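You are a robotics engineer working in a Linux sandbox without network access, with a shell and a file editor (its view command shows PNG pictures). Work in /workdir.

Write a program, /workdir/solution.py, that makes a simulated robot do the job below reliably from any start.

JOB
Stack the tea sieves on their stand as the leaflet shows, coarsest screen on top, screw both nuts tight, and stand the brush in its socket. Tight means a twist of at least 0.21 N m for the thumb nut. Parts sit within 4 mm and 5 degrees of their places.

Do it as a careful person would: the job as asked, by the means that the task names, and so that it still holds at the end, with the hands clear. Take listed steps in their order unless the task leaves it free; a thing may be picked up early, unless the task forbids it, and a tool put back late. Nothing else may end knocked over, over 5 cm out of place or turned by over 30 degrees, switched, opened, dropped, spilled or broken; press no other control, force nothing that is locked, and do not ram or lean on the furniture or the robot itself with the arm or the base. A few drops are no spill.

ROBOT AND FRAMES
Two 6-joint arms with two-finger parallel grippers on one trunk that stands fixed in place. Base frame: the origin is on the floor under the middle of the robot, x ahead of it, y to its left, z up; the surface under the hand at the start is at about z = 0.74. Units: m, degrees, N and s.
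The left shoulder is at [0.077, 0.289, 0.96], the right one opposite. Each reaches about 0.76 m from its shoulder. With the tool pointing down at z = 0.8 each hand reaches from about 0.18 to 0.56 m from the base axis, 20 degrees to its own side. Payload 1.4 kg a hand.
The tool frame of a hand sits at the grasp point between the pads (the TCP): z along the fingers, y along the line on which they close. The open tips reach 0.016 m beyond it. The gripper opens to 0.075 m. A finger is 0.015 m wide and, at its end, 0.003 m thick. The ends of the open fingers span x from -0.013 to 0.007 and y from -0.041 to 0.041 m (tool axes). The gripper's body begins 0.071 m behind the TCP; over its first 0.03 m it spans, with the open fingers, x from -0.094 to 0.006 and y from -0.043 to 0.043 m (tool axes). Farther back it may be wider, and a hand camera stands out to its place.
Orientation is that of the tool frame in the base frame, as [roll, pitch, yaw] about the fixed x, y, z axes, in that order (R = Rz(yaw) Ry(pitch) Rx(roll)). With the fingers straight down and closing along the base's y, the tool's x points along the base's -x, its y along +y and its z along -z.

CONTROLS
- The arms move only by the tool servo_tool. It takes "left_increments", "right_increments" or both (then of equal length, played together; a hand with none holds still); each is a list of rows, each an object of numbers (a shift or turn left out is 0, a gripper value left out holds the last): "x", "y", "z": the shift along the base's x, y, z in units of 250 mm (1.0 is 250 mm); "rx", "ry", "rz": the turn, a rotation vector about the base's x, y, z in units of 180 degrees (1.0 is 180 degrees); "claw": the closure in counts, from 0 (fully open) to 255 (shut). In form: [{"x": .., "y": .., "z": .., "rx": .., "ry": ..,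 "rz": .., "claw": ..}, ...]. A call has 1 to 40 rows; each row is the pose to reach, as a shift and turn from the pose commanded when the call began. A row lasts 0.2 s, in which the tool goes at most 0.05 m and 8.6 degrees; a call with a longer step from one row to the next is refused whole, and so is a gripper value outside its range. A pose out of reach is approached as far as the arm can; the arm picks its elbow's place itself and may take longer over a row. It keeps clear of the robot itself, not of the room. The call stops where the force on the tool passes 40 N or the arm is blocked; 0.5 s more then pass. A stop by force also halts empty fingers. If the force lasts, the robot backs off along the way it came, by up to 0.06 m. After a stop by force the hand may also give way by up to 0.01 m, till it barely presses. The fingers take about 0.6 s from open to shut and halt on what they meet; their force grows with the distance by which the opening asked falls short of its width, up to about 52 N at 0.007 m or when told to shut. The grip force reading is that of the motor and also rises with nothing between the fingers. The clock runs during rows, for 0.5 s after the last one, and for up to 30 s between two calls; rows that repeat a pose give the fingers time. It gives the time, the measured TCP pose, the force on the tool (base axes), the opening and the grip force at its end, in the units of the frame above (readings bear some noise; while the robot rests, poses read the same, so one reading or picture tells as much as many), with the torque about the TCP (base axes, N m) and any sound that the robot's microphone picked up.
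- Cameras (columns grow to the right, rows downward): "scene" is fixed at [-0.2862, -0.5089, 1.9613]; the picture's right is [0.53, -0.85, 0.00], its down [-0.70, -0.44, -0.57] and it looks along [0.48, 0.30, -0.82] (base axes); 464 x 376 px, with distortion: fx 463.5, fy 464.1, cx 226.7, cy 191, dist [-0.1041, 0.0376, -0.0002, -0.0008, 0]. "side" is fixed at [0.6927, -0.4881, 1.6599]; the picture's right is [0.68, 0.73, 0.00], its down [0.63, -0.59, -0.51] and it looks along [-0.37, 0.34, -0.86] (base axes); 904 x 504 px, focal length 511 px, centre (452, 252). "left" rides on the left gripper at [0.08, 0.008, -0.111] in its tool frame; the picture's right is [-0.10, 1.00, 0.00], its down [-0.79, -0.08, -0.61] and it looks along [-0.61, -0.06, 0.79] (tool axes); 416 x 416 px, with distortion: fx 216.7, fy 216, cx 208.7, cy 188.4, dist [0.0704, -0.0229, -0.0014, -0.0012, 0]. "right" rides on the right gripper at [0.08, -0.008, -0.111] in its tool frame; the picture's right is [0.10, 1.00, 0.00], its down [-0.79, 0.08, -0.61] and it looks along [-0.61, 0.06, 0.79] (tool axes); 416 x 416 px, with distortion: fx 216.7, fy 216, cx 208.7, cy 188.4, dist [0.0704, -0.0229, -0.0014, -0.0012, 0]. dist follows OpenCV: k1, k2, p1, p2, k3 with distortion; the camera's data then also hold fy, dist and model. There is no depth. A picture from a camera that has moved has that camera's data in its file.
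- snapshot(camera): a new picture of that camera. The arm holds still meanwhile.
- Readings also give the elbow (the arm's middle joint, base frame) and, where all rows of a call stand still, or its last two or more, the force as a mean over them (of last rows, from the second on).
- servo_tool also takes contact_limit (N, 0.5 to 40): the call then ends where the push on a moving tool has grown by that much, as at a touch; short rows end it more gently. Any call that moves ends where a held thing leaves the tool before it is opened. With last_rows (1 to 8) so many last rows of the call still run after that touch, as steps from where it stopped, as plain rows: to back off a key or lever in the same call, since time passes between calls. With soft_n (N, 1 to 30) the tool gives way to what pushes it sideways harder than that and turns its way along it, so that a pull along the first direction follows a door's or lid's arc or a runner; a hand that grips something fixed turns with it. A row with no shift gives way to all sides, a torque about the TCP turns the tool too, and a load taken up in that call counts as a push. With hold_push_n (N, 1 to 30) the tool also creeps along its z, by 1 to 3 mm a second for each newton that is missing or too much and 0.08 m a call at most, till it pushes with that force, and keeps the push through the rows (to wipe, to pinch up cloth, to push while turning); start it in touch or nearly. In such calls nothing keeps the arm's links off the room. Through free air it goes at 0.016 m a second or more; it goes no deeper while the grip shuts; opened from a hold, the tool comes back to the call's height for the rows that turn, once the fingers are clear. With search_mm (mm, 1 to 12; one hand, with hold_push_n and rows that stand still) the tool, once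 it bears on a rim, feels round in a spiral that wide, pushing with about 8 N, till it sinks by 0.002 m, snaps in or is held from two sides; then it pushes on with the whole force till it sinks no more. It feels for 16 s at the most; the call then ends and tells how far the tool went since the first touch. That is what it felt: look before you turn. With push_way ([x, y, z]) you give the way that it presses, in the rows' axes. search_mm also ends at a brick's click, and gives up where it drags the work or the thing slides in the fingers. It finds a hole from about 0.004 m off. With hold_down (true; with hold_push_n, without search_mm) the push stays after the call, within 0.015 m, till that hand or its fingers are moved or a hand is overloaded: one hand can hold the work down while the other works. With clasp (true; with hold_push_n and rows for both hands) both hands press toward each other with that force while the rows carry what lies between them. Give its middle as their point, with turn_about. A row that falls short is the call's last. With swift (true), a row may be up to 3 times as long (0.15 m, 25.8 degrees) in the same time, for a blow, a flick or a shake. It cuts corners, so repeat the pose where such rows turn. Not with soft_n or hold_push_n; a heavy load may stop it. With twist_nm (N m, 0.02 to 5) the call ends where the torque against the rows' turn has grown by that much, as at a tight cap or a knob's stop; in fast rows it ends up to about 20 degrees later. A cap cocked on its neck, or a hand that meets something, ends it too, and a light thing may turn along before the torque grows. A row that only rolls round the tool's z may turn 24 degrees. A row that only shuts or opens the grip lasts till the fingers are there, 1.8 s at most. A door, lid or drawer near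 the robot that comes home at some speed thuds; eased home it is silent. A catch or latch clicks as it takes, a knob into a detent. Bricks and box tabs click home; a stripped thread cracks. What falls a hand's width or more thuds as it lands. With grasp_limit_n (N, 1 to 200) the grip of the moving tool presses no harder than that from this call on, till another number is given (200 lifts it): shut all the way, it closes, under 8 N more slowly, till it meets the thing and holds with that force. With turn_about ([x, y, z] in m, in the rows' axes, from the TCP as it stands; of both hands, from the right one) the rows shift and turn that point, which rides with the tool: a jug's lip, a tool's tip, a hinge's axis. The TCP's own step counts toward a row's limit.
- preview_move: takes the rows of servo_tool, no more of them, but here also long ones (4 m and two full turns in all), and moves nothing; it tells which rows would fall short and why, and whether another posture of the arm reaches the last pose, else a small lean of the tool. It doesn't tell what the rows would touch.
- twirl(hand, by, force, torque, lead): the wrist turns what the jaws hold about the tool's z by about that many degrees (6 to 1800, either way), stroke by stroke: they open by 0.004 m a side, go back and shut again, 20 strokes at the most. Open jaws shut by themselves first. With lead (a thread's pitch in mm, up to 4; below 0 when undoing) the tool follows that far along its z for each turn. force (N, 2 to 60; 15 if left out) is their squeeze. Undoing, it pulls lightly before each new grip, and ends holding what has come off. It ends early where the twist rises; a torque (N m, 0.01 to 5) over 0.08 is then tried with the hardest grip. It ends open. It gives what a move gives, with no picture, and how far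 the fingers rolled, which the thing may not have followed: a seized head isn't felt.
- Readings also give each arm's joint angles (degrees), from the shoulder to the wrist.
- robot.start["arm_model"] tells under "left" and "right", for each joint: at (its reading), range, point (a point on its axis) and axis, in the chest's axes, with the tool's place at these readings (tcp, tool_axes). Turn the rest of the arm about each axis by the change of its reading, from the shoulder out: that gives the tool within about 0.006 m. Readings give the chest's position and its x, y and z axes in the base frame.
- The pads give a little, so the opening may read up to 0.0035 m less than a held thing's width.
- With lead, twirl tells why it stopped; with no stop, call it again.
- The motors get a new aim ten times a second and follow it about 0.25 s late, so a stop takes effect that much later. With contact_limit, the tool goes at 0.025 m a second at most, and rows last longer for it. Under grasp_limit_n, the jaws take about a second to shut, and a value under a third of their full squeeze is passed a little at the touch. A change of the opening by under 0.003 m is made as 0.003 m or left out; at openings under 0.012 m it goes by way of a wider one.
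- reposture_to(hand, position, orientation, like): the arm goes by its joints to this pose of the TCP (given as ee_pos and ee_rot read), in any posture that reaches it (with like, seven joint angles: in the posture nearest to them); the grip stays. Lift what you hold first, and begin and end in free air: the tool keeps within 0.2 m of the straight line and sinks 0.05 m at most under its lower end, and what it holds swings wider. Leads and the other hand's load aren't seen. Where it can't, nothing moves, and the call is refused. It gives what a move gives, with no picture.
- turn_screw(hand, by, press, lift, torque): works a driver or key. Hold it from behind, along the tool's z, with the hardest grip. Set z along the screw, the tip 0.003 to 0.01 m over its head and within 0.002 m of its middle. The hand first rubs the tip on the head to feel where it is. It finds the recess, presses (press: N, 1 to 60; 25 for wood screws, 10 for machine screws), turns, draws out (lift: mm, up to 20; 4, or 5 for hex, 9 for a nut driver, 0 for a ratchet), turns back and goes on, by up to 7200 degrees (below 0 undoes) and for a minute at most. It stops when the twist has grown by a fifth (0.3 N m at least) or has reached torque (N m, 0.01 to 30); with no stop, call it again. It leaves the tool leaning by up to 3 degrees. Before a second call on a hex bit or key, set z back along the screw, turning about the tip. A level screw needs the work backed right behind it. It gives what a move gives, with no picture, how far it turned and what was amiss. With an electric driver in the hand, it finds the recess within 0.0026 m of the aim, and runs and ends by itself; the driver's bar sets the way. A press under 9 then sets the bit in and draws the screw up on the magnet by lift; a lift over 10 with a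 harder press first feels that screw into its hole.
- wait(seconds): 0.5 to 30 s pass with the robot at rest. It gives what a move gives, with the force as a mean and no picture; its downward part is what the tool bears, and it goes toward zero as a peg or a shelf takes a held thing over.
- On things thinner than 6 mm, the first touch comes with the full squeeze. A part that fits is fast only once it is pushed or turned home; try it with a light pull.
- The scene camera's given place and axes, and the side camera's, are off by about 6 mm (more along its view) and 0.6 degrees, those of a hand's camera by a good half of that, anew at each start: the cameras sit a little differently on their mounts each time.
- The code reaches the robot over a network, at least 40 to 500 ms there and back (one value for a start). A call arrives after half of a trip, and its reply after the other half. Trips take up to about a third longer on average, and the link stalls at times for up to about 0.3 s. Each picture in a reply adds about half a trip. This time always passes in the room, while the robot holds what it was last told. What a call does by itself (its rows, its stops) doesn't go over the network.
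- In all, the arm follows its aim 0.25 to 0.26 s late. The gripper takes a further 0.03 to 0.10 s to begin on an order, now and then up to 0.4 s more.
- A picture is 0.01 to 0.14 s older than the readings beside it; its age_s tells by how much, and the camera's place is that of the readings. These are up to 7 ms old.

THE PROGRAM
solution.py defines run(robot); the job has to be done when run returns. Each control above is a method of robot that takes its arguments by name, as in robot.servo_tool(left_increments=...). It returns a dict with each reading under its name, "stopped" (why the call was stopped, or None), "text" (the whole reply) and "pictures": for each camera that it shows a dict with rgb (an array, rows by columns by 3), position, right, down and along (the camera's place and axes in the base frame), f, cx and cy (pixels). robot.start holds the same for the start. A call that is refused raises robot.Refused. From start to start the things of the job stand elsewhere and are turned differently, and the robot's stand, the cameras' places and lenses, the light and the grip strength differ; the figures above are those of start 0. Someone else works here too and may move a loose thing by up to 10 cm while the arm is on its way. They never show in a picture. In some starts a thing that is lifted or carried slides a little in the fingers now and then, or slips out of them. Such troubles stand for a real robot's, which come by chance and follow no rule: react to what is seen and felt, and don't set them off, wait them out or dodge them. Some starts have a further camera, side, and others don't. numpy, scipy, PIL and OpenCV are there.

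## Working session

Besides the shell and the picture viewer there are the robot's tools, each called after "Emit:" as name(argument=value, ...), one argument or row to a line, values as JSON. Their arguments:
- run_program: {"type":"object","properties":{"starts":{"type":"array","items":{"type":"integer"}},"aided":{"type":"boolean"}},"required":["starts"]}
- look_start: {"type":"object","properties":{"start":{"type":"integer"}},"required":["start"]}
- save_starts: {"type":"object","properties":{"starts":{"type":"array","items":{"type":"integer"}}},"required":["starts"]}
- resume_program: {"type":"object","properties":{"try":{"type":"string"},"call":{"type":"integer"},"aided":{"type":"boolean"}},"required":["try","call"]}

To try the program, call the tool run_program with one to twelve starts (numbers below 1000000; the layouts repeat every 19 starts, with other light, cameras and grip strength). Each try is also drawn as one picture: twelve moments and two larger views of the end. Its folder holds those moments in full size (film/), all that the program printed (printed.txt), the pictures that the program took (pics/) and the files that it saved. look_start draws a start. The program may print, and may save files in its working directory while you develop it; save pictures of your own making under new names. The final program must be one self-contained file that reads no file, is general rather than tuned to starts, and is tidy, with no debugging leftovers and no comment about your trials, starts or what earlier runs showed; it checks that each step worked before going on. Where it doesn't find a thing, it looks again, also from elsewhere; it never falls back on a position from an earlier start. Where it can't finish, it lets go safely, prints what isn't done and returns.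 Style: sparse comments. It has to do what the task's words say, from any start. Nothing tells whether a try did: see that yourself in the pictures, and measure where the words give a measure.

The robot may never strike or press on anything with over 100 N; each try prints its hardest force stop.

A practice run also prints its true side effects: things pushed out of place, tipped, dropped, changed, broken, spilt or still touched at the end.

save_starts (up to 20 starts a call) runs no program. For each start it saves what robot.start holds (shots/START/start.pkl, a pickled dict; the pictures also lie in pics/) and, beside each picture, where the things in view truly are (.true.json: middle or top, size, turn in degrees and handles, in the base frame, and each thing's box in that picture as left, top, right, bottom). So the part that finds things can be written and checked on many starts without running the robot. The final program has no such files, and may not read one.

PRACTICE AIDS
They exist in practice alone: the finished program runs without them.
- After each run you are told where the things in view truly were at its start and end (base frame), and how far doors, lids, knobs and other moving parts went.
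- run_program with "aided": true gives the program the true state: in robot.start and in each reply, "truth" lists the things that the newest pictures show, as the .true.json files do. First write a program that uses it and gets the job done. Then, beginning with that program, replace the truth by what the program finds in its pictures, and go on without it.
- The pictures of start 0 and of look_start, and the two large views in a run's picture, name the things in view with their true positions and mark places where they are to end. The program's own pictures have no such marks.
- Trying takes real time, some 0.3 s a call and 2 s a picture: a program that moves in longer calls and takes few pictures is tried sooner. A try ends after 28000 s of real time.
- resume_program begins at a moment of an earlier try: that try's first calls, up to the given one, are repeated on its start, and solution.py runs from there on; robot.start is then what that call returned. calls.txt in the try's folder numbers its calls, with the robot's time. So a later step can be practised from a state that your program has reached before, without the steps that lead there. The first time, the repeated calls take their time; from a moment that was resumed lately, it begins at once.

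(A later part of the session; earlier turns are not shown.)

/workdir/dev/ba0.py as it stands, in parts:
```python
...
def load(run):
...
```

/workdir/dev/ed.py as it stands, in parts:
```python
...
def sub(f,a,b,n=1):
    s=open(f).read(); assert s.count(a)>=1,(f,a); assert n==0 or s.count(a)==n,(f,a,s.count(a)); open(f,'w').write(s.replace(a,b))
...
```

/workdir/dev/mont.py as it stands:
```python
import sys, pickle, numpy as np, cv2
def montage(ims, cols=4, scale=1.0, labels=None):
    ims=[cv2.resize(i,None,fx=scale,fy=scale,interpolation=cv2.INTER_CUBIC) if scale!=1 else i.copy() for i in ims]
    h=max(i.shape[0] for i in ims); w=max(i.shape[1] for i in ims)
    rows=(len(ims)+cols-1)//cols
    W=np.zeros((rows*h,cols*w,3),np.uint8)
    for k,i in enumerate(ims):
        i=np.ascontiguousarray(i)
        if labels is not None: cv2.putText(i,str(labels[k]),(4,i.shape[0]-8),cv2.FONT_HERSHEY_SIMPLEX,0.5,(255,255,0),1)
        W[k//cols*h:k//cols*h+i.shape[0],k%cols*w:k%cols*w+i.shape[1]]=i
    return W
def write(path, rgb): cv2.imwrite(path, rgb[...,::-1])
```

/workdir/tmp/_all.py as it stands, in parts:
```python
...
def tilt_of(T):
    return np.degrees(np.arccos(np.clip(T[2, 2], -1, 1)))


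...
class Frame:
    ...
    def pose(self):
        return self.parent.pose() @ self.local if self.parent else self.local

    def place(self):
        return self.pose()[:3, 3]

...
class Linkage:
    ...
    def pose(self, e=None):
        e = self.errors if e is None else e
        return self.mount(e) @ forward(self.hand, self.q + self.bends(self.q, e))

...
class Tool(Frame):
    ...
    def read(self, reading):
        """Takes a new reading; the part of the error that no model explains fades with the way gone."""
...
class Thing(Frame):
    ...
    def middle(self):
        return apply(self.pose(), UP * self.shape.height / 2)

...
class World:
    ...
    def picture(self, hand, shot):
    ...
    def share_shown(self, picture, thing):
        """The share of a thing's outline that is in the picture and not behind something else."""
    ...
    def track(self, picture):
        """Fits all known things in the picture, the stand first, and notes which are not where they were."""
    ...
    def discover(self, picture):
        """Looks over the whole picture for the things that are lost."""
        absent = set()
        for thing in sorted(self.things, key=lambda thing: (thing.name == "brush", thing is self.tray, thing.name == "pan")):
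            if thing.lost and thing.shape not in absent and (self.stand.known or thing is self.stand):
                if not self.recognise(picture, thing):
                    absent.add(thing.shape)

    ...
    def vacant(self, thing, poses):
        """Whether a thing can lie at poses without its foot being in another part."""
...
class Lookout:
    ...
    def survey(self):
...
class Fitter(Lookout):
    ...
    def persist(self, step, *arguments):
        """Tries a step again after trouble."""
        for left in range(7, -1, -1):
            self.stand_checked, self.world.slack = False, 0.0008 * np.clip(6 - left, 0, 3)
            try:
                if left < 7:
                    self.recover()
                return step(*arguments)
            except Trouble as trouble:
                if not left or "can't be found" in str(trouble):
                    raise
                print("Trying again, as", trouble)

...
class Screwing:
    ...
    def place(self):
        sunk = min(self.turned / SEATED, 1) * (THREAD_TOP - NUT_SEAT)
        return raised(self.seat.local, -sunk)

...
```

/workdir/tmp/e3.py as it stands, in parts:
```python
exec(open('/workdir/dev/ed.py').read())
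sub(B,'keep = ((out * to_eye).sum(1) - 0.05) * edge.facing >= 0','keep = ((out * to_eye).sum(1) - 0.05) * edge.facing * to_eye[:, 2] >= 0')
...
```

```bash
cd /workdir && for f in ed devrun spy full inject e8 k1 lib t10 t7; do echo "=== $f"; cat dev/$f.py; done; ls runs | tail -30
```

```text
=== ed
A,B,C,D,E,F,G=['/workdir/src/'+x+'.py' for x in ('a_geom','b_shapes','c_vision','d_world','e_plan','f_hand','g_job')]
def sub(f,a,b,n=1):
    s=open(f).read(); assert s.count(a)>=1,(f,a); assert n==0 or s.count(a)==n,(f,a,s.count(a)); open(f,'w').write(s.replace(a,b))
def cut(f,a,b,new):
    s=open(f).read(); assert s.count(a)==1,(f,a,s.count(a)); i=s.index(a); j=s.index(b,i+1) if b else len(s); open(f,'w').write(s[:i]+new+s[j:])
=== devrun


import pickle, io, time, traceback, sys
class Logged:
    def __init__(s, robot):
        s.robot, s.start, s.Refused, s.log, s.marks = robot, robot.start, robot.Refused, [('start', {}, robot.start)], {}
    def __getattr__(s, name):
        def call(**kw):
            r = getattr(s.robot, name)(**kw); s.log.append((name, kw, r)); return r
        return call
class _P(pickle.Pickler):
    def persistent_id(s, o):
        if isinstance(o, Logged) or type(o).__name__ == 'Replay': return ('robot',)
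        if isinstance(o, type) and globals().get(o.__name__) is o and o.__name__ != 'Rotation': return ('class', o.__name__)
        if isinstance(o, Shape):
            for k, v in SHAPES.items():
                if v is o: return ('shape', k)
def freeze(job):
    f = io.BytesIO(); _P(f).dump((job, RANDOM.bit_generator.state)); return f.getvalue()
def thaw(data, robot):
    class U(pickle.Unpickler):
        def persistent_load(s, i): return robot if i[0] == 'robot' else globals()[i[1]] if i[0] == 'class' else SHAPES[i[1]]
    job, RANDOM.bit_generator.state = U(io.BytesIO(data)).load()
    return job
class Tee:
    def __init__(s, R): s.R, s.real, s.f, s.line = R, sys.stdout, open('trace.txt', 'w'), ''
    def write(s, t):
        s.f.write(t); s.line += t
        if t.endswith('\n'):
            if s.line[:1].isupper(): s.real.write('%d %s' % (len(s.R.log) - 1, s.line))
            s.line = ''
    def flush(s): s.f.flush()
def run(robot):
    R = Logged(robot); t0 = time.time(); real, sys.stdout = sys.stdout, Tee(R)
    try: main(R)
    except Exception: traceback.print_exc(file=real)
    finally:
        sys.stdout.flush(); sys.stdout = real
        pickle.dump((R.log, R.marks), open('log.pkl', 'wb')); print('calls', len(R.log) - 1, 'real', round(time.time() - t0))
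def mark(R, job):
    R.marks[len(R.log) - 1] = freeze(job); print('mark', len(R.log) - 1)
def resumed(R, run, call):
    return thaw(pickle.load(open(f'/workdir/runs/{run}/log.pkl', 'rb'))[1][call], R)
=== spy


# ---- dev logging
def _truth(robot):
    for e in robot.log[::-1]:
        if e[2].get('truth'): return e[2]['truth']
    return []
def truth_near(hand, thing):
    key = thing.name.split()[0]
    tr = [t for t in _truth(hand.robot) if key in t['name'] and 'tray' not in t['name']]
    if not tr: return ''
    t = min(tr, key=lambda t: np.linalg.norm(np.array(t['centre']) - thing.place() - UP * thing.shape.height / 2))
    return 'T', *[round(1e3 * x) for x in t['centre']], t['yaw'], t['tilt']
def _wrap(cls, name, after, before=None):
    f = getattr(cls, name)
    def g(*a, **k):
        if before: before(*a, **k)
        r = f(*a, **k)
        if after: after(r, *a, **k)
        return r
    setattr(cls, name, g)
def _n(hand): return '@%d' % (len(hand.robot.log) - 1)
def _q(t): return '%.2f%s' % (t.match.quality, '' if t.seen else '!') if t.match else '-'
def _az(T): return round(np.degrees(wrap(yaw_of(T) - np.pi)))
def _off(seat, t):
    T = seat.offset(t); return '%s tilt %.1f' % (np.round(T[:3, 3] * 1e3, 1), tilt_of(T))
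_wrap(Fitter, 'pick', lambda r, job, hand, thing, *a: print('  ', _n(hand), 'held', hand.tool.opening, _q(thing), 'tilt %.1f' % tilt_of(thing.pose()), truth_near(hand, thing)),
      lambda job, hand, thing, g, near: print(_n(hand), thing.name, hand.name, np.round(thing.place() * 1e3), 'tilt', round(180 - tilt_of(g.pose)), 'az', _az(near)))
_wrap(Fitter, 'carry', lambda r, job, hand, seat: print('  ', _n(hand), 'over', _off(seat, hand.load), 'az', _az(hand.pose()), 'roll', r))
Fitter.note = lambda job, what, hand, seat: print('     ', _n(hand), what, _off(seat, hand.load), _q(hand.load), _q(job.stand), truth_near(hand, hand.load), hand.reply[hand.name + '_ft_force'][2])
_wrap(Fitter, 'inspect', lambda r, job, hand, t, seat: print('  ', _n(hand), 'left', seat.holds(t), _off(seat, t), _q(t), _q(job.stand), truth_near(hand, t)))
_wrap(Fitter, 'find', None, lambda job, t: t.lost and print(_n(job.hands[0]), 'find', t.name))
_wrap(Fitter, 'survey', lambda r, job: print(_n(job.hands[0]), 'survey, unknown:', [t.name for t in job.world.things if not t.known]))
_wrap(Screwing, 'plan', lambda r, s: print(_n(s.hand), 'screw', s.hand.name, 'tilt', round(180 - tilt_of(s.grasp.pose)), s.low, s.high))
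Screwing.note = lambda s, what: print('     ', _n(s.hand), what, round(s.turned), 'M %.2f' % s.torque(), 'b %.0f' % s.bearing(), np.round(s.hand.miss(s.pose(s.bearing())) * -1e3, 1), s.hand.tool.opening, _q(s.nut), truth_near(s.hand, s.nut), (s.hand.reply['stopped'] or '')[30:60])
=== full
def carry_on(R, fitter, todo):
    try:
        while todo:
            mark(R, (fitter, todo)); fitter.persist(*todo[0][1:]); todo.pop(0)
        print('DONE')
    except Trouble as trouble:
        print("STOPPED, as %s. Not done: %d" % (trouble, len(todo)))
    withdraw(fitter)
def main(R):
    np.set_printoptions(precision=1, suppress=True)
    fitter = Fitter(R); todo = steps(fitter); fitter.survey()
    carry_on(R, fitter, todo)
=== inject


# ---- dev: drop the load on purpose during the carry
INJECT = {'on': False}
_rng = np.random.default_rng()
_carry = Fitter.carry
def carry_dropping(job, hand, seat):
    if not INJECT['on']: return _carry(job, hand, seat)
    INJECT['on'] = False
    R, real = hand.robot, hand.robot.robot.servo_tool
    def servo(**kw):
        key = hand.name + '_increments'; rows = kw[key]
        k = min(len(rows) - 1, INJECT.get('row') or int(_rng.choice([1, 2, 2, 3, 3, 4, 5, _rng.integers(2, max(3, len(rows)))])))
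        rows = (rows + [rows[-1]] * 4)[:k + 4]
        w = int(255 * (1 - (hand.grasp.width + 0.004) / OPEN))
        kw[key] = [dict(r, claw=255 if i < k or i > k + 1 else w) for i, r in enumerate(rows)] + [dict(rows[-1], claw=255)] * 3
        del R.__dict__['servo_tool']
        print('inject at row', k, hand.load.name)
        hand.astray = True
        return R.servo_tool(**kw)
    R.__dict__['servo_tool'] = servo
    return _carry(job, hand, seat)
Fitter.carry = carry_dropping
=== e8
def main(R):
    np.set_printoptions(precision=1, suppress=True)
    job = Fitter(R); todo = steps(job); job.survey()
    seats = {}
    for step in todo:
        if len(step) > 2: seats[step[2]] = step[3]
        else: seats[step[1].__self__.nut] = step[1].__self__.seat
    stand, pan, r1, r2, r3, fine, medium, coarse, lid, bar, nut, nut2, brush = job.world.parts
    keep = []
    for thing in (bar, nut, nut2, brush, medium, coarse, r2, lid, pan):
        try:
            job.recover(); job.find(thing)
            _, hand, grasp, near = job.plans(thing, resting(thing), seats[thing])[0]
            job.pick(hand, thing, grasp, near)
        except (Trouble, IndexError) as e:
            print('skip', thing.name, e); continue
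        INJECT['on'] = True
        try:
            job.carry(hand, seats[thing]); print('not dropped'); continue
        except Trouble as e:
            print('  ', e)
        at = hand.pose()[:3, 3]
        try:
            for hand, T in job.viewpoints(thing.place(), 0.33 if thing.shape.radius > 0.04 else 0.24, 2):
                job.make_way_for(hand); route = hand.route(T, OPEN)
                if route:
                    hand.travel(T, OPEN, route); mark(R, job)
                    hand.look()
                    keep.append((len(R.log) - 1, job.world.things.index(thing), hand.name))
            print('drop', thing.name, np.round(at * 1e3), truth_near(hand, thing))
        except Trouble as e:
            print('  ', e)
        pickle.dump(keep, open('keep.pkl', 'wb'))
=== k1
"""Recognition of dropped things in run 022."""
exec(open('/workdir/dev/lib.py').read()); exec(open('/workdir/dev/devrun.py').read())
class Replay: pass
WHY=[]
_cv=World.convinces
def cv(w,pic,t,m):
    r=_cv(w,pic,t,m); WHY.append('      %s tilt %.0f q %.2f l %.2f n %d shown %.2f vac %s %s'%(np.round(t.middle()*1e3),tilt_of(t.pose()),m.quality,m.likeness,m.count,w.share_shown(pic,t),w.vacant(t,t.pose()[None])[0],r)); return r
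World.convinces=cv
if os.environ.get('X'): exec(os.environ['X'])
ONLY=os.environ.get('T'); IMS=[];LB=[];ok=n=0
for s in [int(a) for a in sys.argv[1:]] or (0,1,2,3,5,8,9,12,16,17):
    LOG,MARKS=pickle.load(open(f'/workdir/runs/022_start{s}/log.pkl','rb'))
    for k,i,cam in pickle.load(open(f'/workdir/runs/022_start{s}/keep.pkl','rb')):
        job=thaw(MARKS[k-1],Replay()); w=job.world; w.slack=0; thing=w.things[i]
        if ONLY and not re.search(ONLY,thing.name): continue
        for t in w.things: t.seats=[]
        w.parts[-1].seats.append((w.tray, rigid((*HOLDER, TRAY_FLOOR))))
        if thing.held(): thing.hang(None,rigid((*thing.place()[:2],TABLE)),JOLT)
        thing.lost=True
        r=LOG[k][2]; shot=r['pictures'][cam]; pic=w.picture(cam,shot)
        thing.known=False; w.track(pic); thing.known=True
        last=thing.place()
        WHY.clear(); t0=time.time(); found=w.recognise(pic,thing); dt=time.time()-t0
        tr=[t for t in r.get('truth',[]) if NAME.get(t['name'],t['name'])==thing.name]
        others=[o.middle() for o in w.parts if o.name==thing.name and o is not thing and not o.lost]
        tr=[t for t in tr if not any(np.linalg.norm(np.array(t['centre'])-o)<.022 for o in others)]
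        ref=thing.middle() if found else last
        t=min(tr,key=lambda t:np.linalg.norm(np.array(t['centre'])-ref)) if tr else None
        err=(thing.middle()-t['centre'])*1e3 if t and found else None
        tt=min(t['tilt'],180-t['tilt']) if t and thing.name=='bar' else t and t['tilt']
        good=err is not None and np.linalg.norm(err)<17 and abs(tilt_of(thing.pose())-tt)<12
        n+=1; ok+=good
        print(s,k,thing.name,'OK ' if good else 'WRONG' if found else 'none',*([np.round(err) if t else None,'tilt %.0f'%tilt_of(thing.pose()),'q %.2f l %.2f n %d'%(thing.match.quality,thing.match.likeness,thing.match.count)] if found else []),t and ('T',round(t['centre'][2]*1e3),t['tilt']),'%.1fs'%dt) if not good or os.environ.get('V') else None
        if not good and os.environ.get('W'): print('      truth',t and t['centre']); print('\n'.join(WHY[:int(os.environ['W'])]))
        if not good: IMS.append(overlay(w,pic,shot['rgb'],1,[thing],rows=270)); LB.append(f'{s} {k} {thing.name}')
print(ok,'of',n)
if IMS: write(os.environ.get('OUT','/workdir/tmp/a.png'),montage(IMS[:16],4,1,LB[:16]))
=== lib
import glob,os,sys,pickle,time
sys.path.insert(0,'/workdir/dev')
from mont import montage, write
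open('/workdir/tmp/_all.py','w').write(''.join(open(f).read() for f in sorted(glob.glob('/workdir/src/*.py'))))
exec(compile(open('/workdir/tmp/_all.py').read(),'/workdir/tmp/_all.py','exec'))
np.set_printoptions(precision=2,suppress=True,linewidth=170)
NAME={'sieve stand':'stand','catch pan':'pan','sieve ring':'ring','sieve lid':'lid','clamp bar':'bar','thumb nut':'nut','screen brush':'brush','clamp tray':'tray'}
def truths(tr):
    return [(NAME.get(t['name'],t['name']),rigid([*t['centre'][:2],t['foot_top_z'][0]],turn(2,np.radians(t['yaw'])))) for t in tr if NAME.get(t['name'],t['name']) in SHAPES]
def overlay(w,pic,rgb,s=2,things=None,rows=280,gamma=.7):
    im=cv2.resize((255*(rgb/255)**gamma).astype(np.uint8),None,fx=s,fy=s,interpolation=cv2.INTER_CUBIC)
    cs,_=cv2.findContours(pic.clear,cv2.RETR_LIST,cv2.CHAIN_APPROX_SIMPLE)
    cv2.drawContours(im,[(c*s).astype(np.int32) for c in cs],-1,(255,0,255),1)
    for t in things or w.known():
        T=w.relation(pic,t)[0]; m=w.marks(pic,t,T)
        for p in pic.project(apply(T,m[:,:3])): cv2.circle(im,tuple(np.round(((p+.5)*s-.5)*8).astype(int)),5,(0,255,255),-1,cv2.LINE_AA,3)
    return im[:int(rows*s)]
=== t10
"""t10.py RUN...: survey on logged pictures with the present code."""
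exec(open('/workdir/dev/lib.py').read())
IM=[];LB=[]
for run in sys.argv[1:]:
    L=pickle.load(open(f'runs/{run}/log.pkl','rb')); L,M=L if isinstance(L,tuple) else (L,{}); w=World(L[0][2]); t0=time.time()
    end=min(M) if M else 99
    tr=truths([t for t in L[0][2]['truth'] if 'yaw' in t]); out=[]
    for k,e in enumerate(L[:max(end,12)+1]):
        if e[0]!='snapshot': continue
        h=e[1]['camera']; shot=e[2]['pictures'][h]; pic=w.picture(h,shot); w.track(pic); before=[t for t in w.things if not t.known]; w.discover(pic)
        out+=[f"{k}:{t.name}({t.match.quality:.2f},{t.match.likeness:.2f})" for t in before if t.known and t.match and t.name in ("stand","nut")]
        if k in (4,8): IM.append(overlay(w,pic,shot['rgb'],1,rows=262)); LB.append(run[4:]+f' {k}')
    off=w.stand.place()-[T for n,T in tr if n=='stand'][0][:3,3]
    err=[(t.name,min([np.linalg.norm(t.place()-off-T[:3,3]) for n,T in tr if n==t.name]+[9])) for t in w.known()]
    print(run,round(time.time()-t0),'s unknown',[t.name for t in w.things if not t.known],'off',[(n,round(d*1e3)) for n,d in err if d>.009],*out,flush=True)
write('tmp/a.png',montage(IM,4,1,LB))
=== t7
exec(open('/workdir/dev/lib.py').read())
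import json
class Rb: pass
def fake(s):
    st=pickle.load(open(f'shots/{s}/start.pkl','rb')); r=Rb(); r.start=st; job=Fitter(r); w=job.world
    tr={}
    for f in glob.glob(f'shots/{s}/pics/*.true.json'):
        d=json.load(open(f)); d=d if isinstance(d,list) else d['things']
        for t in d: tr[(t['name'],round(t['centre'][0],2),round(t['centre'][1],2))]=t
    tr=truths(tr.values())
    for t in w.things:
        names=[n for n,T in tr]
        if t.name in names: t.hang(None,tr.pop(names.index(t.name))[1],spread(1,1)); t.known=True; t.lost=False; w.back=max(w.back,t.place()[0]+.1)
    return job,w
az=lambda T: round(np.degrees(wrap(yaw_of(T)-np.pi)))
if __name__=='__main__':
  for n,s in enumerate(map(int,sys.argv[1:])):
    job,w=fake(s); t0=time.time(); out=[]; T=w.things
    if os.environ.get('E'):
        rng=np.random.default_rng(int(os.environ['E'])*100+s)
        for h in job.hands: L=h.tool.parent; L.errors=L.errors+rng.standard_normal(15)*np.sqrt(np.diag(w.P)[L.slots])
    for step in steps(job):
        if len(step)==2:
            sc=step[1].__self__
            try: sc.plan(); (sc.high-sc.low<100 or 180-tilt_of(sc.grasp.pose)>48) and out.append(f"screw:{sc.hand.name[0]}{round(180-tilt_of(sc.grasp.pose))}/{sc.high-sc.low}")
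            except Trouble: out.append('SCREW:NONE')
            continue
        _,_,t,seat=step
        if t.known:
            P=job.plans(t,resting(t),seat); job.homes[t]=resting(t); tag=''
            if not P:
                legs=[]
                for place in job.free_places(t):
                    second=job.plans(t,place.pose(),seat); first=second and job.plans(t,resting(t),place)
                    if first: legs.append((min(first[0][0],second[0][0]),place))
                if legs: t.hang(None,max(legs,key=lambda l:l[0])[1].pose(),spread(1,1)); P=job.plans(t,resting(t),seat); tag='RELAY'
            if not P: out.append(t.name.upper()+':NONE')
            else:
                _,hand,g,pose=P[0]
                r0=hand.room(g.opening).route(view_pose(hand,PARK),raised(pose,.04))
                t.shape=SHAPES[t.name]; t.hang(hand.tool,inverse(g.pose),spread(1,1)); hand.load=t
                t1=time.time()
                for n,(wo,Tt,roll) in enumerate(job.seatings(hand,t,seat,g.pose,g.opening)[:6]):
                    r=hand.room(g.width).route(raised(pose,.035),raised(Tt,seat.entry+OVER))
                    if r: break
                bend=np.degrees(hand.tool.joints_for(raised(Tt,seat.entry))[2]-ELBOW_BEND)
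                if tag or bend<27 or not r0 or not r or n or os.environ.get('V'): out.append(f"{t.name.split()[0]}:{tag}{hand.name[0]}{round(np.degrees(np.arctan2(g.pose[0,2],-g.pose[2,2])))}/{az(pose)}>{az(Tt)} b{bend:.0f} {'roll%d '%roll if roll else ''}r{len(r0) if r0 else 'NONE'},{len(r) if r else 'NONE'}{'(%d)'%n if n else ''}"+(' %.0fs'%(time.time()-t1) if time.time()-t1>3 else ''))
                hand.load=None
        t.shape=SHAPES[t.name]; t.hang(w.stand,seat.local,spread(1,1))
    print('==',s,round(time.time()-t0),'s',' | '.join(out),flush=True)
019_start46
019_start48
019_start50
019_start51
019_start52
019_start53
019_start56
020_start44
021_start44
021_start45
021_start46
021_start56
021_start57
021_start58
021_start59
021_start60
021_start61
021_start62
021_start63
021_start64
022_start0
022_start1
022_start12
022_start16
022_start17
022_start2
022_start3
022_start5
022_start8
022_start9
```

```bash
cd /workdir && export OMP_NUM_THREADS=1 && (python dev/t10.py 021_start44 021_start45 021_start46 021_start56 021_start57 021_start58 021_start59 021_start60 021_start61 > tmp/t10a.txt 2>&1 &) ; python dev/t10.py 021_start62 021_start63 021_start64 019_start48 019_start50 019_start51 019_start52 019_start53 019_start39 019_start42 > tmp/t10b.txt 2>&1; sleep 5; cat tmp/t10a.txt tmp/t10b.txt
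```

```text
021_start44 11 s unknown [] off [] 2:stand(0.92,0.42) 6:nut(1.00,0.68) 6:nut(1.00,0.65)
021_start45 9 s unknown [] off [] 2:stand(0.96,0.39) 6:nut(0.94,0.61) 6:nut(0.91,0.57)
021_start46 12 s unknown [] off [] 2:stand(0.93,0.38) 4:nut(1.00,0.48) 6:nut(0.91,0.56)
021_start56 9 s unknown [] off [] 2:stand(0.90,0.37) 4:nut(0.97,0.55) 4:nut(0.94,0.53)
021_start57 12 s unknown [] off [] 2:stand(0.95,0.40) 2:nut(0.94,0.61) 4:nut(0.94,0.57)
021_start58 9 s unknown [] off [] 2:stand(0.91,0.36) 4:nut(0.96,0.63) 4:nut(1.00,0.61)
021_start59 7 s unknown [] off [] 2:stand(0.96,0.42) 4:nut(0.96,0.54) 6:nut(0.97,0.58)
021_start60 8 s unknown [] off [] 2:stand(0.95,0.37) 2:nut(0.93,0.60) 4:nut(1.00,0.57)
021_start61 10 s unknown [] off [] 2:stand(0.89,0.37) 4:nut(0.94,0.62) 4:nut(0.91,0.62)
021_start62 7 s unknown [] off [] 2:stand(0.92,0.37) 2:nut(0.86,0.61) 4:nut(0.97,0.58)
021_start63 9 s unknown [] off [] 2:stand(0.94,0.39) 6:nut(1.00,0.66) 6:nut(0.94,0.64)
021_start64 9 s unknown [] off [] 2:stand(0.95,0.41) 6:nut(0.94,0.64) 6:nut(0.97,0.60)
019_start48 9 s unknown ['lid'] off [] 2:stand(0.94,0.41) 4:nut(0.94,0.63) 4:nut(0.88,0.64)
019_start50 9 s unknown [] off [] 2:stand(0.92,0.39) 4:nut(0.97,0.57) 4:nut(0.94,0.56)
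019_start51 8 s unknown ['ring'] off [] 2:stand(0.98,0.40) 4:nut(0.97,0.60) 4:nut(0.94,0.58)
019_start52 9 s unknown [] off [] 2:stand(0.91,0.36) 4:nut(1.00,0.57) 4:nut(0.97,0.56)
019_start53 8 s unknown [] off [] 2:stand(0.92,0.36) 2:nut(0.88,0.63) 2:nut(0.86,0.63)
019_start39 8 s unknown [] off [] 2:stand(0.91,0.36) 4:nut(1.00,0.60) 4:nut(0.96,0.58)
019_start42 9 s unknown [] off [] 2:stand(0.92,0.35) 4:nut(0.97,0.57) 4:nut(0.91,0.55)
```

```bash
cd /workdir && export OMP_NUM_THREADS=1 && cat > dev/t11.py <<'EOF'
"""t11.py RUN name: why a thing isn't recognised in the survey."""
exec(open('/workdir/dev/lib.py').read())
run,name=sys.argv[1:3]
_cv=World.convinces
def cv(w,pic,t,m):
    r=_cv(w,pic,t,m)
    if t.name==name: print('      %s tilt %.0f q %.2f l %.2f n %d shown %.2f vac %s %s'%(np.round(t.middle()*1e3),tilt_of(t.pose()),m.quality,m.likeness,m.count,w.share_shown(pic,t),w.vacant(t,t.pose()[None])[0],r))
    return r
World.convinces=cv
L,M=pickle.load(open(f'runs/{run}/log.pkl','rb')); w=World(L[0][2]); end=min(M)
print(end,[(t['name'],t['centre']) for t in L[0][2]['truth'] if name in t['name']])
for k,e in enumerate(L[:max(end,12)+1]):
    if e[0]!='snapshot': continue
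    print(k)
    h=e[1]['camera']; shot=e[2]['pictures'][h]; pic=w.picture(h,shot); w.track(pic); w.discover(pic)
EOF
python dev/t11.py 019_start48 lid; python dev/t11.py 019_start51 ring | grep -v "q 0\.[0-6]"
```

```text
10 [('sieve lid', [0.506, -0.302, 0.761])]
2
      [ 408. -188.  761.] tilt 0 q 0.35 l 0.31 n 57 shown 0.00 vac True False
      [ 523. -171.  762.] tilt 0 q 0.48 l 0.52 n 29 shown 0.00 vac True False
      [329. -61. 760.] tilt 0 q 0.33 l 0.21 n 66 shown 1.00 vac True False
      [474. -46. 761.] tilt 0 q 0.32 l 0.19 n 53 shown 0.87 vac False False
4
      [ 515. -300.  761.] tilt 0 q 1.00 l 0.72 n 34 shown 0.50 vac True False
      [ 673. -137.  761.] tilt 0 q 0.38 l 0.28 n 45 shown 0.00 vac True False
      [ 675. -227.  761.] tilt 0 q 0.43 l 0.32 n 57 shown 0.00 vac True False
      [ 652. -273.  761.] tilt 0 q 0.40 l 0.28 n 45 shown 0.78 vac True False
6
      [519. 404. 762.] tilt 0 q 0.55 l 0.36 n 55 shown 0.00 vac True False
      [431. -51. 761.] tilt 0 q 0.52 l 0.23 n 40 shown 0.54 vac True False
      [391. 372. 761.] tilt 0 q 0.21 l 0.14 n 49 shown 0.77 vac True False
      [ 292. -121.  761.] tilt 0 q 0.32 l 0.21 n 46 shown 0.73 vac True False
8
      [ 504. -301.  761.] tilt 0 q 1.00 l 0.73 n 20 shown 0.31 vac True False
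      [603. -14. 761.] tilt 0 q 0.43 l 0.33 n 32 shown 0.00 vac True False
      [325. -22. 761.] tilt 0 q 0.51 l 0.24 n 37 shown 0.51 vac True False
      [431. -59. 761.] tilt 0 q 0.40 l 0.16 n 54 shown 0.79 vac True False
10
      [516. 396. 761.] tilt 0 q 0.61 l 0.30 n 64 shown 1.00 vac True False
      [516. 514. 761.] tilt 0 q 0.33 l 0.22 n 55 shown 0.90 vac True False
      [557. 536. 761.] tilt 0 q 0.39 l 0.21 n 46 shown 0.79 vac True False
      [533. 595. 761.] tilt 0 q 0.30 l 0.15 n 58 shown 1.00 vac True False
8 [('sieve ring', [0.325, 0.381, 0.765]), ('sieve ring', [0.321, 0.249, 0.765]), ('sieve ring', [0.453, 0.245, 0.765]), ('ring tray', [0.389, 0.313, 0.746])]
2
      [455. 238. 766.] tilt 0 q 0.99 l 0.63 n 88 shown 0.67 vac True True
4
6
      [330. 246. 765.] tilt 0 q 0.99 l 0.60 n 130 shown 1.00 vac True True
      [334. 378. 765.] tilt 0 q 1.00 l 0.63 n 52 shown 0.50 vac True False
      [334. 378. 765.] tilt 0 q 1.00 l 0.63 n 53 shown 0.50 vac True True
8
12
```

```bash
cd /workdir && for r in runs/019* runs/021*; do echo "$r: $(grep -h 'Trying\|STOPPED' $r/trace.txt | sed 's/Trying again, as //' | tr '\n' ';' | cut -c1-400)"; done; ls runs/021_start45; cat runs/021_start45/printed.txt | tail -20 | cut -c1-300
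```

```text
runs/019_start39: 
runs/019_start41: the brush doesn't sit right;
runs/019_start42: 
runs/019_start44: the stand has been moved;the fingers lost the nut;the fingers lost the nut;the fingers lost the nut;the fingers lost the nut;the fingers lost the nut;the fingers lost the nut;STOPPED, as the fingers lost the nut. Not done: 5;
runs/019_start45: the left hand was held up on its way;the nut doesn't sit right;STOPPED, as the nut can't be found. Not done: 4;
runs/019_start46: no hand can turn the nut;no hand can turn the nut;no hand can turn the nut;no hand can turn the nut;no hand can turn the nut;no hand can turn the nut;no hand can turn the nut;STOPPED, as no hand can turn the nut. Not done: 5;
runs/019_start48: 
runs/019_start50: the ring slipped out of the fingers;the ring slipped out of the fingers;
runs/019_start51: the left hand was held up on its way;
runs/019_start52: 
runs/019_start53: 
runs/019_start56: the right hand was held up on its way;the left hand was held up on its way;the nut doesn't sit right;STOPPED, as the nut can't be found. Not done: 6;
runs/021_start44: 
runs/021_start45: the bar slipped out of the fingers;
runs/021_start46: 
runs/021_start56: the bar is out of reach;the bar is out of reach;the bar is out of reach;the bar is out of reach;the bar is out of reach;the bar is out of reach;the bar is out of reach;STOPPED, as the bar is out of reach. Not done: 5;
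runs/021_start57: 
runs/021_start58: the bar slipped out of the fingers;
runs/021_start59: 
runs/021_start60: the fine screen is not where it was;the brush doesn't sit right;
runs/021_start61: 
runs/021_start62: 
runs/021_start63: 
runs/021_start64: 
calls.txt
film
film.png
log.pkl
pics
printed.txt
solution.py
trace.txt
188 Trying again, as the bar slipped out of the fingers
458 DONE
calls 461 real 4258
```

```bash
cd /workdir && export OMP_NUM_THREADS=1 && (T='nut' python dev/k1.py > tmp/k1a.txt 2>&1 &); OUT=tmp/b.png T='brush|ring|bar|screen' python dev/k1.py > tmp/k1b.txt 2>&1; cat tmp/k1a.txt tmp/k1b.txt
```

```text
0 44 nut WRONG [11. -2.  2.] tilt 171 q 1.00 l 0.58 n 44 ('T', 752, 0) 1.5s
0 59 nut none ('T', 758, 0) 1.4s
0 61 nut WRONG [29. -6. -0.] tilt 4 q 0.98 l 0.44 n 42 ('T', 758, 0) 1.4s
1 68 nut none ('T', 752, 0) 1.4s
1 70 nut WRONG [17. -1. -0.] tilt 7 q 1.00 l 0.53 n 42 ('T', 752, 0) 1.4s
2 79 nut none ('T', 752, 0) 1.4s
3 44 nut WRONG [-7.  1.  0.] tilt 159 q 0.85 l 0.53 n 46 ('T', 752, 0) 1.4s
3 61 nut WRONG [30. -1. -3.] tilt 1 q 1.00 l 0.44 n 35 ('T', 752, 0) 1.5s
8 41 nut none ('T', 752, 0) 1.1s
8 43 nut none ('T', 752, 0) 1.4s
9 60 nut none ('T', 758, 0) 1.4s
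9 62 nut none ('T', 758, 0) 1.2s
12 52 nut WRONG [-5.  4. -2.] tilt 13 q 1.00 l 0.58 n 42 ('T', 752, 0) 1.5s
16 50 nut none ('T', 752, 0) 1.4s
17 55 nut none ('T', 752, 180) 1.5s
17 57 nut none ('T', 752, 180) 1.6s
16 of 32
0 100 coarse screen WRONG [ 30. -10.  -0.] tilt 0 q 0.98 l 0.68 n 91 ('T', 765, 0) 0.9s
0 102 coarse screen WRONG [ 29. -11.  -4.] tilt 2 q 0.99 l 0.63 n 57 ('T', 765, 0) 0.7s
0 117 ring WRONG [32. -7.  2.] tilt 1 q 0.98 l 0.65 n 159 ('T', 765, 0) 0.9s
0 119 ring WRONG [33. -7. -0.] tilt 0 q 0.94 l 0.61 n 109 ('T', 765, 0) 0.8s
1 85 brush none ('T', 795, 2) 1.9s
1 87 brush none ('T', 795, 1) 2.0s
1 111 medium screen WRONG [17. -3.  0.] tilt 0 q 0.96 l 0.68 n 78 ('T', 756, 0) 0.8s
1 115 medium screen WRONG [18. -2. -1.] tilt 0 q 0.98 l 0.70 n 86 ('T', 756, 0) 0.8s
1 132 coarse screen none ('T', 772, 15) 0.5s
2 115 medium screen WRONG [ 12.  11. -10.] tilt 58 q 0.94 l 0.70 n 31 ('T', 761, 7) 0.7s
2 148 ring none ('T', 785, 31) 0.9s
2 150 ring WRONG [16.  6. -1.] tilt 29 q 0.98 l 0.61 n 178 ('T', 785, 31) 1.0s
3 76 brush none ('T', 757, 93) 1.6s
3 78 brush none ('T', 757, 93) 2.0s
3 100 medium screen WRONG [27. -0.  1.] tilt 0 q 0.90 l 0.66 n 80 ('T', 756, 0) 0.8s
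3 103 medium screen WRONG [28. -2. -0.] tilt 0 q 0.97 l 0.66 n 91 ('T', 756, 0) 0.9s
3 118 coarse screen WRONG [29. -2. -1.] tilt 7 q 0.99 l 0.64 n 69 ('T', 762, 8) 0.7s
3 120 coarse screen WRONG [29. -1. -2.] tilt 9 q 1.00 l 0.69 n 78 ('T', 762, 8) 0.9s
3 134 ring WRONG [29. -1.  1.] tilt 33 q 0.90 l 0.63 n 187 ('T', 786, 33) 1.0s
3 136 ring WRONG [30. -2. -1.] tilt 33 q 0.89 l 0.45 n 134 ('T', 786, 33) 1.0s
5 25 bar WRONG [ -21. -167.  -16.] tilt 36 q 1.00 l 0.66 n 48 ('T', 754, 150) 1.5s
5 71 brush none ('T', 749, 88) 2.1s
5 75 brush none ('T', 749, 88) 2.0s
12 87 brush none ('T', 753, 88) 1.9s
12 89 brush WRONG [ 7.  2. -2.] tilt 110 q 0.96 l 0.42 n 32 ('T', 753, 88) 2.0s
12 148 ring none ('T', 790, 44) 0.9s
12 150 ring none ('T', 790, 44) 0.9s
16 84 medium screen WRONG [13. 11.  3.] tilt 14 q 1.00 l 0.62 n 63 ('T', 763, 15) 0.8s
44 of 72
```

```bash
cd /workdir && export OMP_NUM_THREADS=1 && python - <<'EOF'
exec(open('dev/ed.py').read())
f='dev/k1.py'
sub(f,"""        err=(thing.middle()-t['centre'])*1e3 if t and found else None""","""        st=[x for x in LOG[0][2]['truth'] if x['name']=='sieve stand'][0]; off=(w.stand.place()-st['centre'])*(1,1,0)
        err=(thing.middle()-off-t['centre'])*1e3 if t and found else None""")
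sub(f,"print('      truth',t and t['centre'])","print('      truth',t and np.round(1e3*(off+t['centre'])))")
EOF
W=4 T='nut' python dev/k1.py
```

```text
0 44 nut WRONG [-1.  2.  2.] tilt 171 q 1.00 l 0.58 n 44 ('T', 752, 0) 1.5s
      truth [296. -48. 752.]
      [296. -47. 751.] tilt 7 q 0.95 l 0.61 n 42 shown 1.00 vac True True
      [296. -49. 750.] tilt 28 q 0.77 l 0.60 n 41 shown 1.00 vac True False
      [295. -47. 749.] tilt 25 q 0.76 l 0.55 n 41 shown 1.00 vac True False
      [297. -46. 747.] tilt 31 q 0.73 l 0.55 n 41 shown 1.00 vac True False
0 59 nut none ('T', 758, 0) 1.4s
      truth [439.  92. 758.]
      [442.  90. 757.] tilt 4 q 1.00 l 0.41 n 43 shown 1.00 vac True False
      [439.  91. 758.] tilt 4 q 0.96 l 0.41 n 45 shown 1.00 vac True False
      [450.  87. 755.] tilt 146 q 0.56 l 0.35 n 40 shown 0.79 vac True False
      [446.  90. 756.] tilt 22 q 0.51 l 0.35 n 38 shown 0.93 vac True False
1 68 nut none ('T', 752, 0) 1.4s
      truth [275. 100. 752.]
      [272.  97. 757.] tilt 38 q 0.58 l 0.55 n 40 shown 1.00 vac True False
      [277. 101. 756.] tilt 22 q 0.56 l 0.55 n 41 shown 1.00 vac True False
      [268. 147. 759.] tilt 4 q 0.74 l 0.56 n 43 shown 1.00 vac False False
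      [275. 101. 754.] tilt 4 q 0.80 l 0.55 n 41 shown 1.00 vac True False
2 79 nut none ('T', 752, 0) 1.4s
      truth [377. 141. 752.]
      [376. 142. 755.] tilt 14 q 0.84 l 0.58 n 36 shown 0.94 vac True False
      [365. 215. 755.] tilt 8 q 0.80 l 0.55 n 40 shown 0.86 vac False False
      [380. 143. 758.] tilt 10 q 0.73 l 0.56 n 37 shown 0.94 vac True False
      [378. 141. 756.] tilt 35 q 0.59 l 0.48 n 36 shown 0.92 vac True False
3 44 nut WRONG [0. 3. 0.] tilt 159 q 0.85 l 0.53 n 46 ('T', 752, 0) 1.4s
      truth [319. 153. 752.]
      [319. 156. 748.] tilt 5 q 0.81 l 0.63 n 40 shown 1.00 vac True False
      [318. 158. 753.] tilt 34 q 0.78 l 0.59 n 41 shown 1.00 vac True False
      [316. 158. 746.] tilt 34 q 0.76 l 0.58 n 41 shown 0.92 vac True False
      [317. 154. 748.] tilt 26 q 0.57 l 0.58 n 41 shown 1.00 vac True False
8 41 nut none ('T', 752, 0) 1.1s
      truth [430. 132. 752.]
      [431. 132. 750.] tilt 15 q 0.00 l 0.00 n 0 shown 0.21 vac True False
      [431. 133. 753.] tilt 29 q 0.00 l 0.00 n 0 shown 0.31 vac True False
      [434. 130. 748.] tilt 35 q 0.00 l 0.00 n 0 shown 0.23 vac True False
      [425. 133. 755.] tilt 31 q 0.00 l 0.00 n 0 shown 0.41 vac True False
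8 43 nut none ('T', 752, 0) 1.3s
      truth [430. 132. 752.]
      [362. 226. 775.] tilt 17 q 0.54 l 0.50 n 35 shown 1.00 vac True False
      [429. 132. 757.] tilt 23 q 0.00 l 0.00 n 0 shown 0.00 vac True False
      [362. 227. 761.] tilt 16 q 0.72 l 0.57 n 34 shown 1.00 vac False False
      [431. 133. 756.] tilt 13 q 0.00 l 0.00 n 0 shown 0.00 vac True False
9 60 nut none ('T', 758, 0) 1.5s
      truth [490.   3. 758.]
      [492.   2. 757.] tilt 3 q 1.00 l 0.40 n 45 shown 1.00 vac True False
      [497.  -0. 755.] tilt 5 q 0.91 l 0.40 n 43 shown 0.88 vac False False
      [494.   1. 758.] tilt 154 q 0.61 l 0.34 n 44 shown 0.85 vac True False
      [487.   5. 761.] tilt 158 q 0.50 l 0.30 n 52 shown 0.97 vac True False
9 62 nut none ('T', 758, 0) 1.2s
      truth [497.   6. 758.]
      [ 474. -168.  759.] tilt 79 q 0.00 l 0.00 n 0 shown 0.20 vac True False
      [ 478. -152.  759.] tilt 35 q 0.00 l 0.00 n 0 shown 0.19 vac True False
      [ 475. -178.  757.] tilt 75 q 0.00 l 0.00 n 0 shown 0.23 vac True False
      [ 479. -156.  760.] tilt 83 q 0.00 l 0.00 n 0 shown 0.18 vac True False
12 52 nut WRONG [ 2. -1. -2.] tilt 13 q 1.00 l 0.58 n 42 ('T', 752, 0) 1.5s
      truth [259.  37. 752.]
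      [261.  36. 750.] tilt 14 q 1.00 l 0.58 n 42 shown 1.00 vac True True
      [259.  34. 753.] tilt 14 q 0.80 l 0.55 n 42 shown 1.00 vac True False
      [262.  36. 750.] tilt 44 q 0.74 l 0.53 n 42 shown 1.00 vac True False
      [259.  36. 751.] tilt 24 q 0.55 l 0.54 n 41 shown 1.00 vac True False
16 50 nut none ('T', 752, 0) 1.4s
      truth [237. 121. 752.]
      [238. 118. 748.] tilt 8 q 0.79 l 0.63 n 40 shown 1.00 vac True False
      [237. 116. 753.] tilt 38 q 0.66 l 0.59 n 40 shown 1.00 vac True False
      [236. 118. 749.] tilt 15 q 0.84 l 0.62 n 40 shown 1.00 vac True False
      [237. 121. 751.] tilt 20 q 0.61 l 0.59 n 40 shown 1.00 vac True False
17 55 nut none ('T', 752, 180) 1.4s
      truth [343. -66. 752.]
      [343. -64. 749.] tilt 178 q 0.95 l 0.52 n 21 shown 0.40 vac True False
      [341. -68. 751.] tilt 16 q 0.61 l 0.50 n 25 shown 0.50 vac True False
      [308.  30. 754.] tilt 137 q 0.72 l 0.45 n 10 shown 0.30 vac False False
      [310.  29. 751.] tilt 172 q 0.00 l 0.00 n 0 shown 0.32 vac False False
17 57 nut none ('T', 752, 180) 1.6s
      truth [343. -67. 752.]
      [341. -68. 747.] tilt 14 q 0.61 l 0.58 n 42 shown 0.95 vac True False
      [340. -70. 749.] tilt 80 q 0.68 l 0.53 n 35 shown 0.86 vac True False
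      [342. -67. 753.] tilt 176 q 0.79 l 0.57 n 52 shown 1.00 vac True False
      [341. -72. 747.] tilt 79 q 0.66 l 0.50 n 36 shown 0.84 vac True False
19 of 32
```

View /workdir/tmp/a.png

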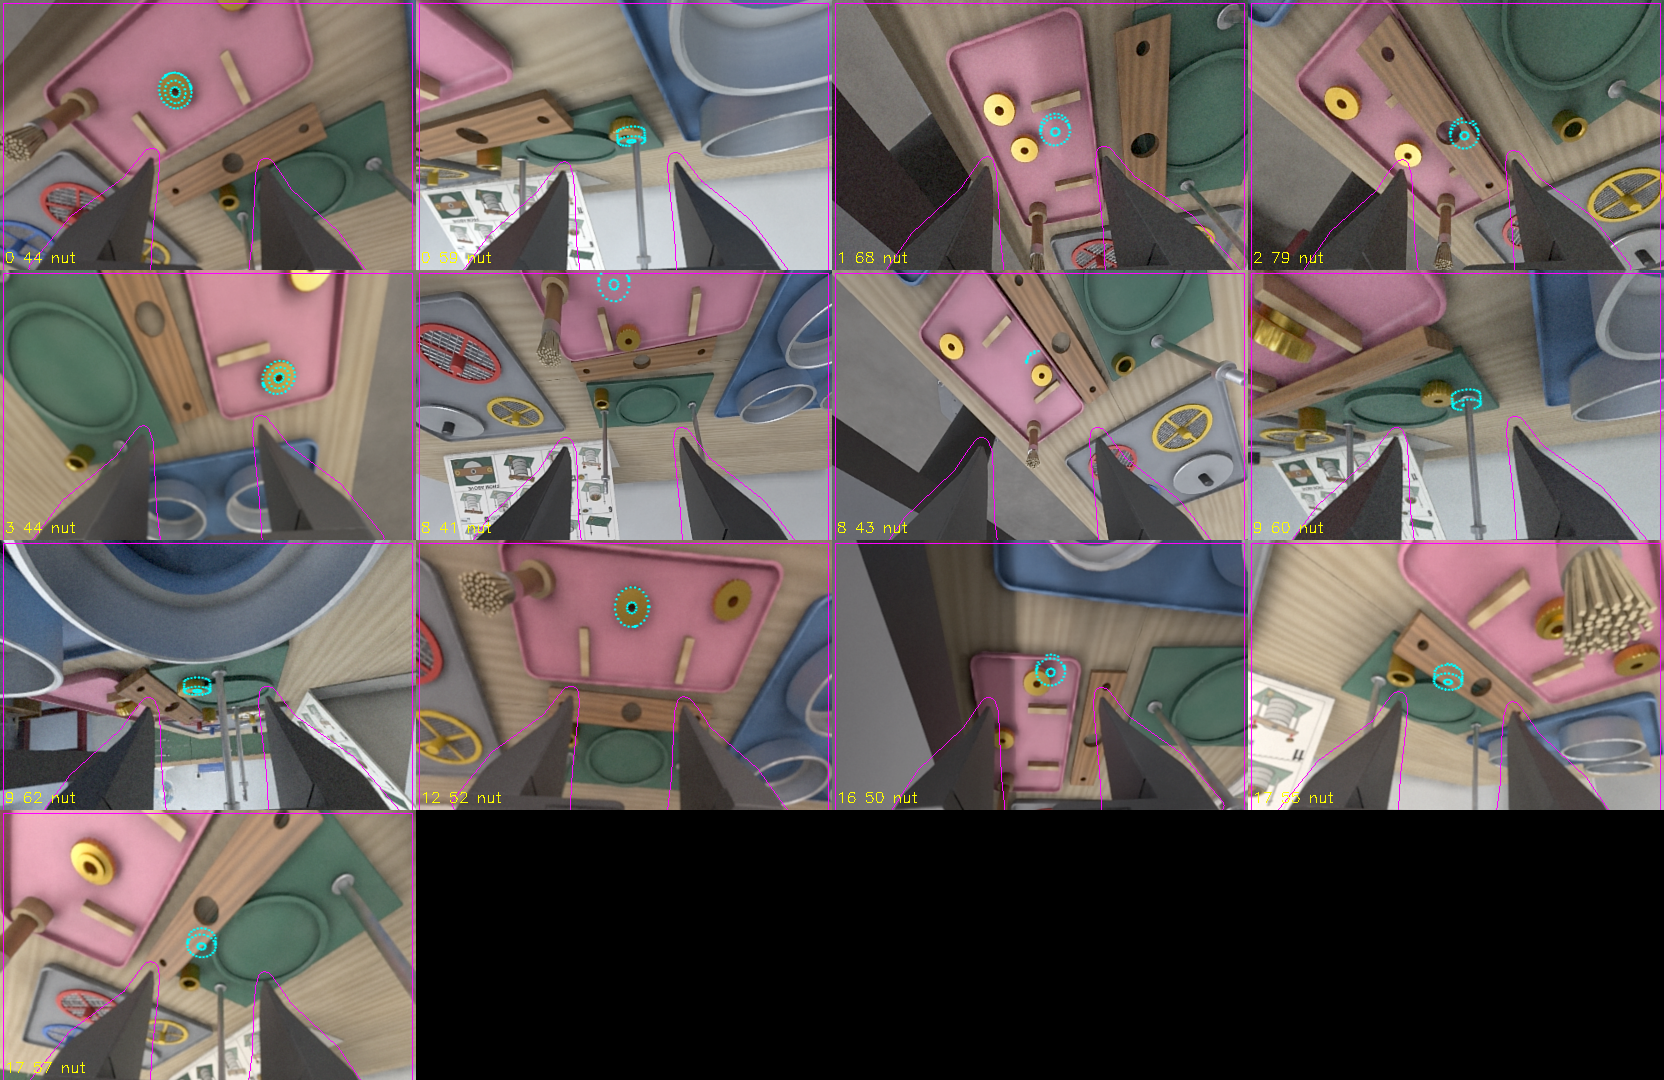

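```bash
cd /workdir && export OMP_NUM_THREADS=1 && cat dev/show.py && W=3 T='brush' V=1 python dev/k1.py
```

```text
"""show.py RUN call... : thaws the nearest earlier mark is not needed; raw pictures -> tmp/a.png"""
import sys,pickle,cv2,numpy as np
sys.path.insert(0,'/workdir/dev')
from mont import montage, write
ims=[];lb=[]
for a in sys.argv[1:]:
    run,ks=a.split(':'); L=pickle.load(open(f'/workdir/runs/{run}/log.pkl','rb'))[0]
    for k in map(int,ks.split(',')):
        while L[k][0]!='snapshot': k-=1
        rgb=L[k][2]['pictures'][L[k][1]['camera']]['rgb']
        ims.append((255*(rgb[:280]/255)**.7).astype(np.uint8)); lb.append(f'{run[-2:]} {k}')
write('/workdir/tmp/a.png',montage(ims,4,1,lb))
1 85 brush none ('T', 795, 2) 1.9s
      truth [341.   4. 795.]
      [272.   2. 795.] tilt 2 q 0.36 l -0.15 n 30 shown 0.68 vac True False
      [459.  63. 771.] tilt 93 q 0.67 l 0.39 n 36 shown 1.00 vac True False
      [303. 119. 763.] tilt 73 q 0.67 l 0.36 n 24 shown 0.78 vac True False
1 87 brush none ('T', 795, 1) 1.9s
      truth [343.   3. 795.]
      [271.   3. 795.] tilt 0 q 0.00 l 0.00 n 0 shown 0.61 vac True False
      [272.  18. 806.] tilt 21 q 0.00 l 0.00 n 0 shown 0.82 vac True False
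      [416. 127. 763.] tilt 74 q 0.69 l 0.36 n 38 shown 1.00 vac True False
3 76 brush none ('T', 757, 93) 1.5s
      truth [361.  45. 757.]
      [324.  -7. 795.] tilt 1 q 0.15 l 0.09 n 25 shown 0.69 vac True False
      [535. -85. 752.] tilt 88 q 0.56 l 0.36 n 31 shown 1.00 vac True False
      [360.  39. 760.] tilt 85 q 0.65 l 0.39 n 44 shown 1.00 vac True False
3 78 brush none ('T', 757, 93) 1.8s
      truth [361.  45. 757.]
      [323.  -7. 795.] tilt 0 q 0.00 l 0.00 n 0 shown 0.00 vac True False
      [361.  46. 755.] tilt 93 q 0.71 l 0.46 n 40 shown 1.00 vac True False
      [382.  48. 750.] tilt 93 q 0.72 l 0.37 n 39 shown 1.00 vac True False
5 71 brush none ('T', 749, 88) 1.8s
      truth [ 532. -100.  749.]
      [427. -44. 797.] tilt 0 q 0.38 l -0.03 n 38 shown 0.73 vac True False
      [ 674. -164.  758.] tilt 84 q 0.64 l 0.41 n 28 shown 0.93 vac True False
      [ 646. -175.  766.] tilt 76 q 0.63 l 0.34 n 32 shown 1.00 vac True False
5 75 brush none ('T', 749, 88) 1.8s
      truth [532. -99. 749.]
      [427. -45. 796.] tilt 1 q 0.22 l -0.09 n 28 shown 0.68 vac True False
      [519.  35. 761.] tilt 76 q 0.55 l 0.44 n 17 shown 0.88 vac True False
      [576. 115. 758.] tilt 103 q 0.56 l 0.21 n 24 shown 0.79 vac True False
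12 87 brush none ('T', 753, 88) 1.7s
      truth [291. -20. 753.]
      [255. -43. 795.] tilt 6 q 0.29 l 0.02 n 33 shown 0.72 vac True False
      [288. -64. 765.] tilt 82 q 0.53 l 0.36 n 35 shown 0.92 vac True False
      [289.  -2. 756.] tilt 84 q 0.67 l 0.36 n 42 shown 1.00 vac True False
12 89 brush WRONG [ 0. -1. -2.] tilt 110 q 0.96 l 0.42 n 32 ('T', 753, 88) 1.7s
      truth [291. -20. 753.]
      [263. -43. 796.] tilt 2 q 0.28 l 0.05 n 11 shown 0.65 vac True False
      [263. -52. 791.] tilt 17 q 0.00 l 0.00 n 0 shown 0.42 vac True False
      [290. -22. 754.] tilt 85 q 0.85 l 0.44 n 44 shown 1.00 vac True False
0 of 8
```

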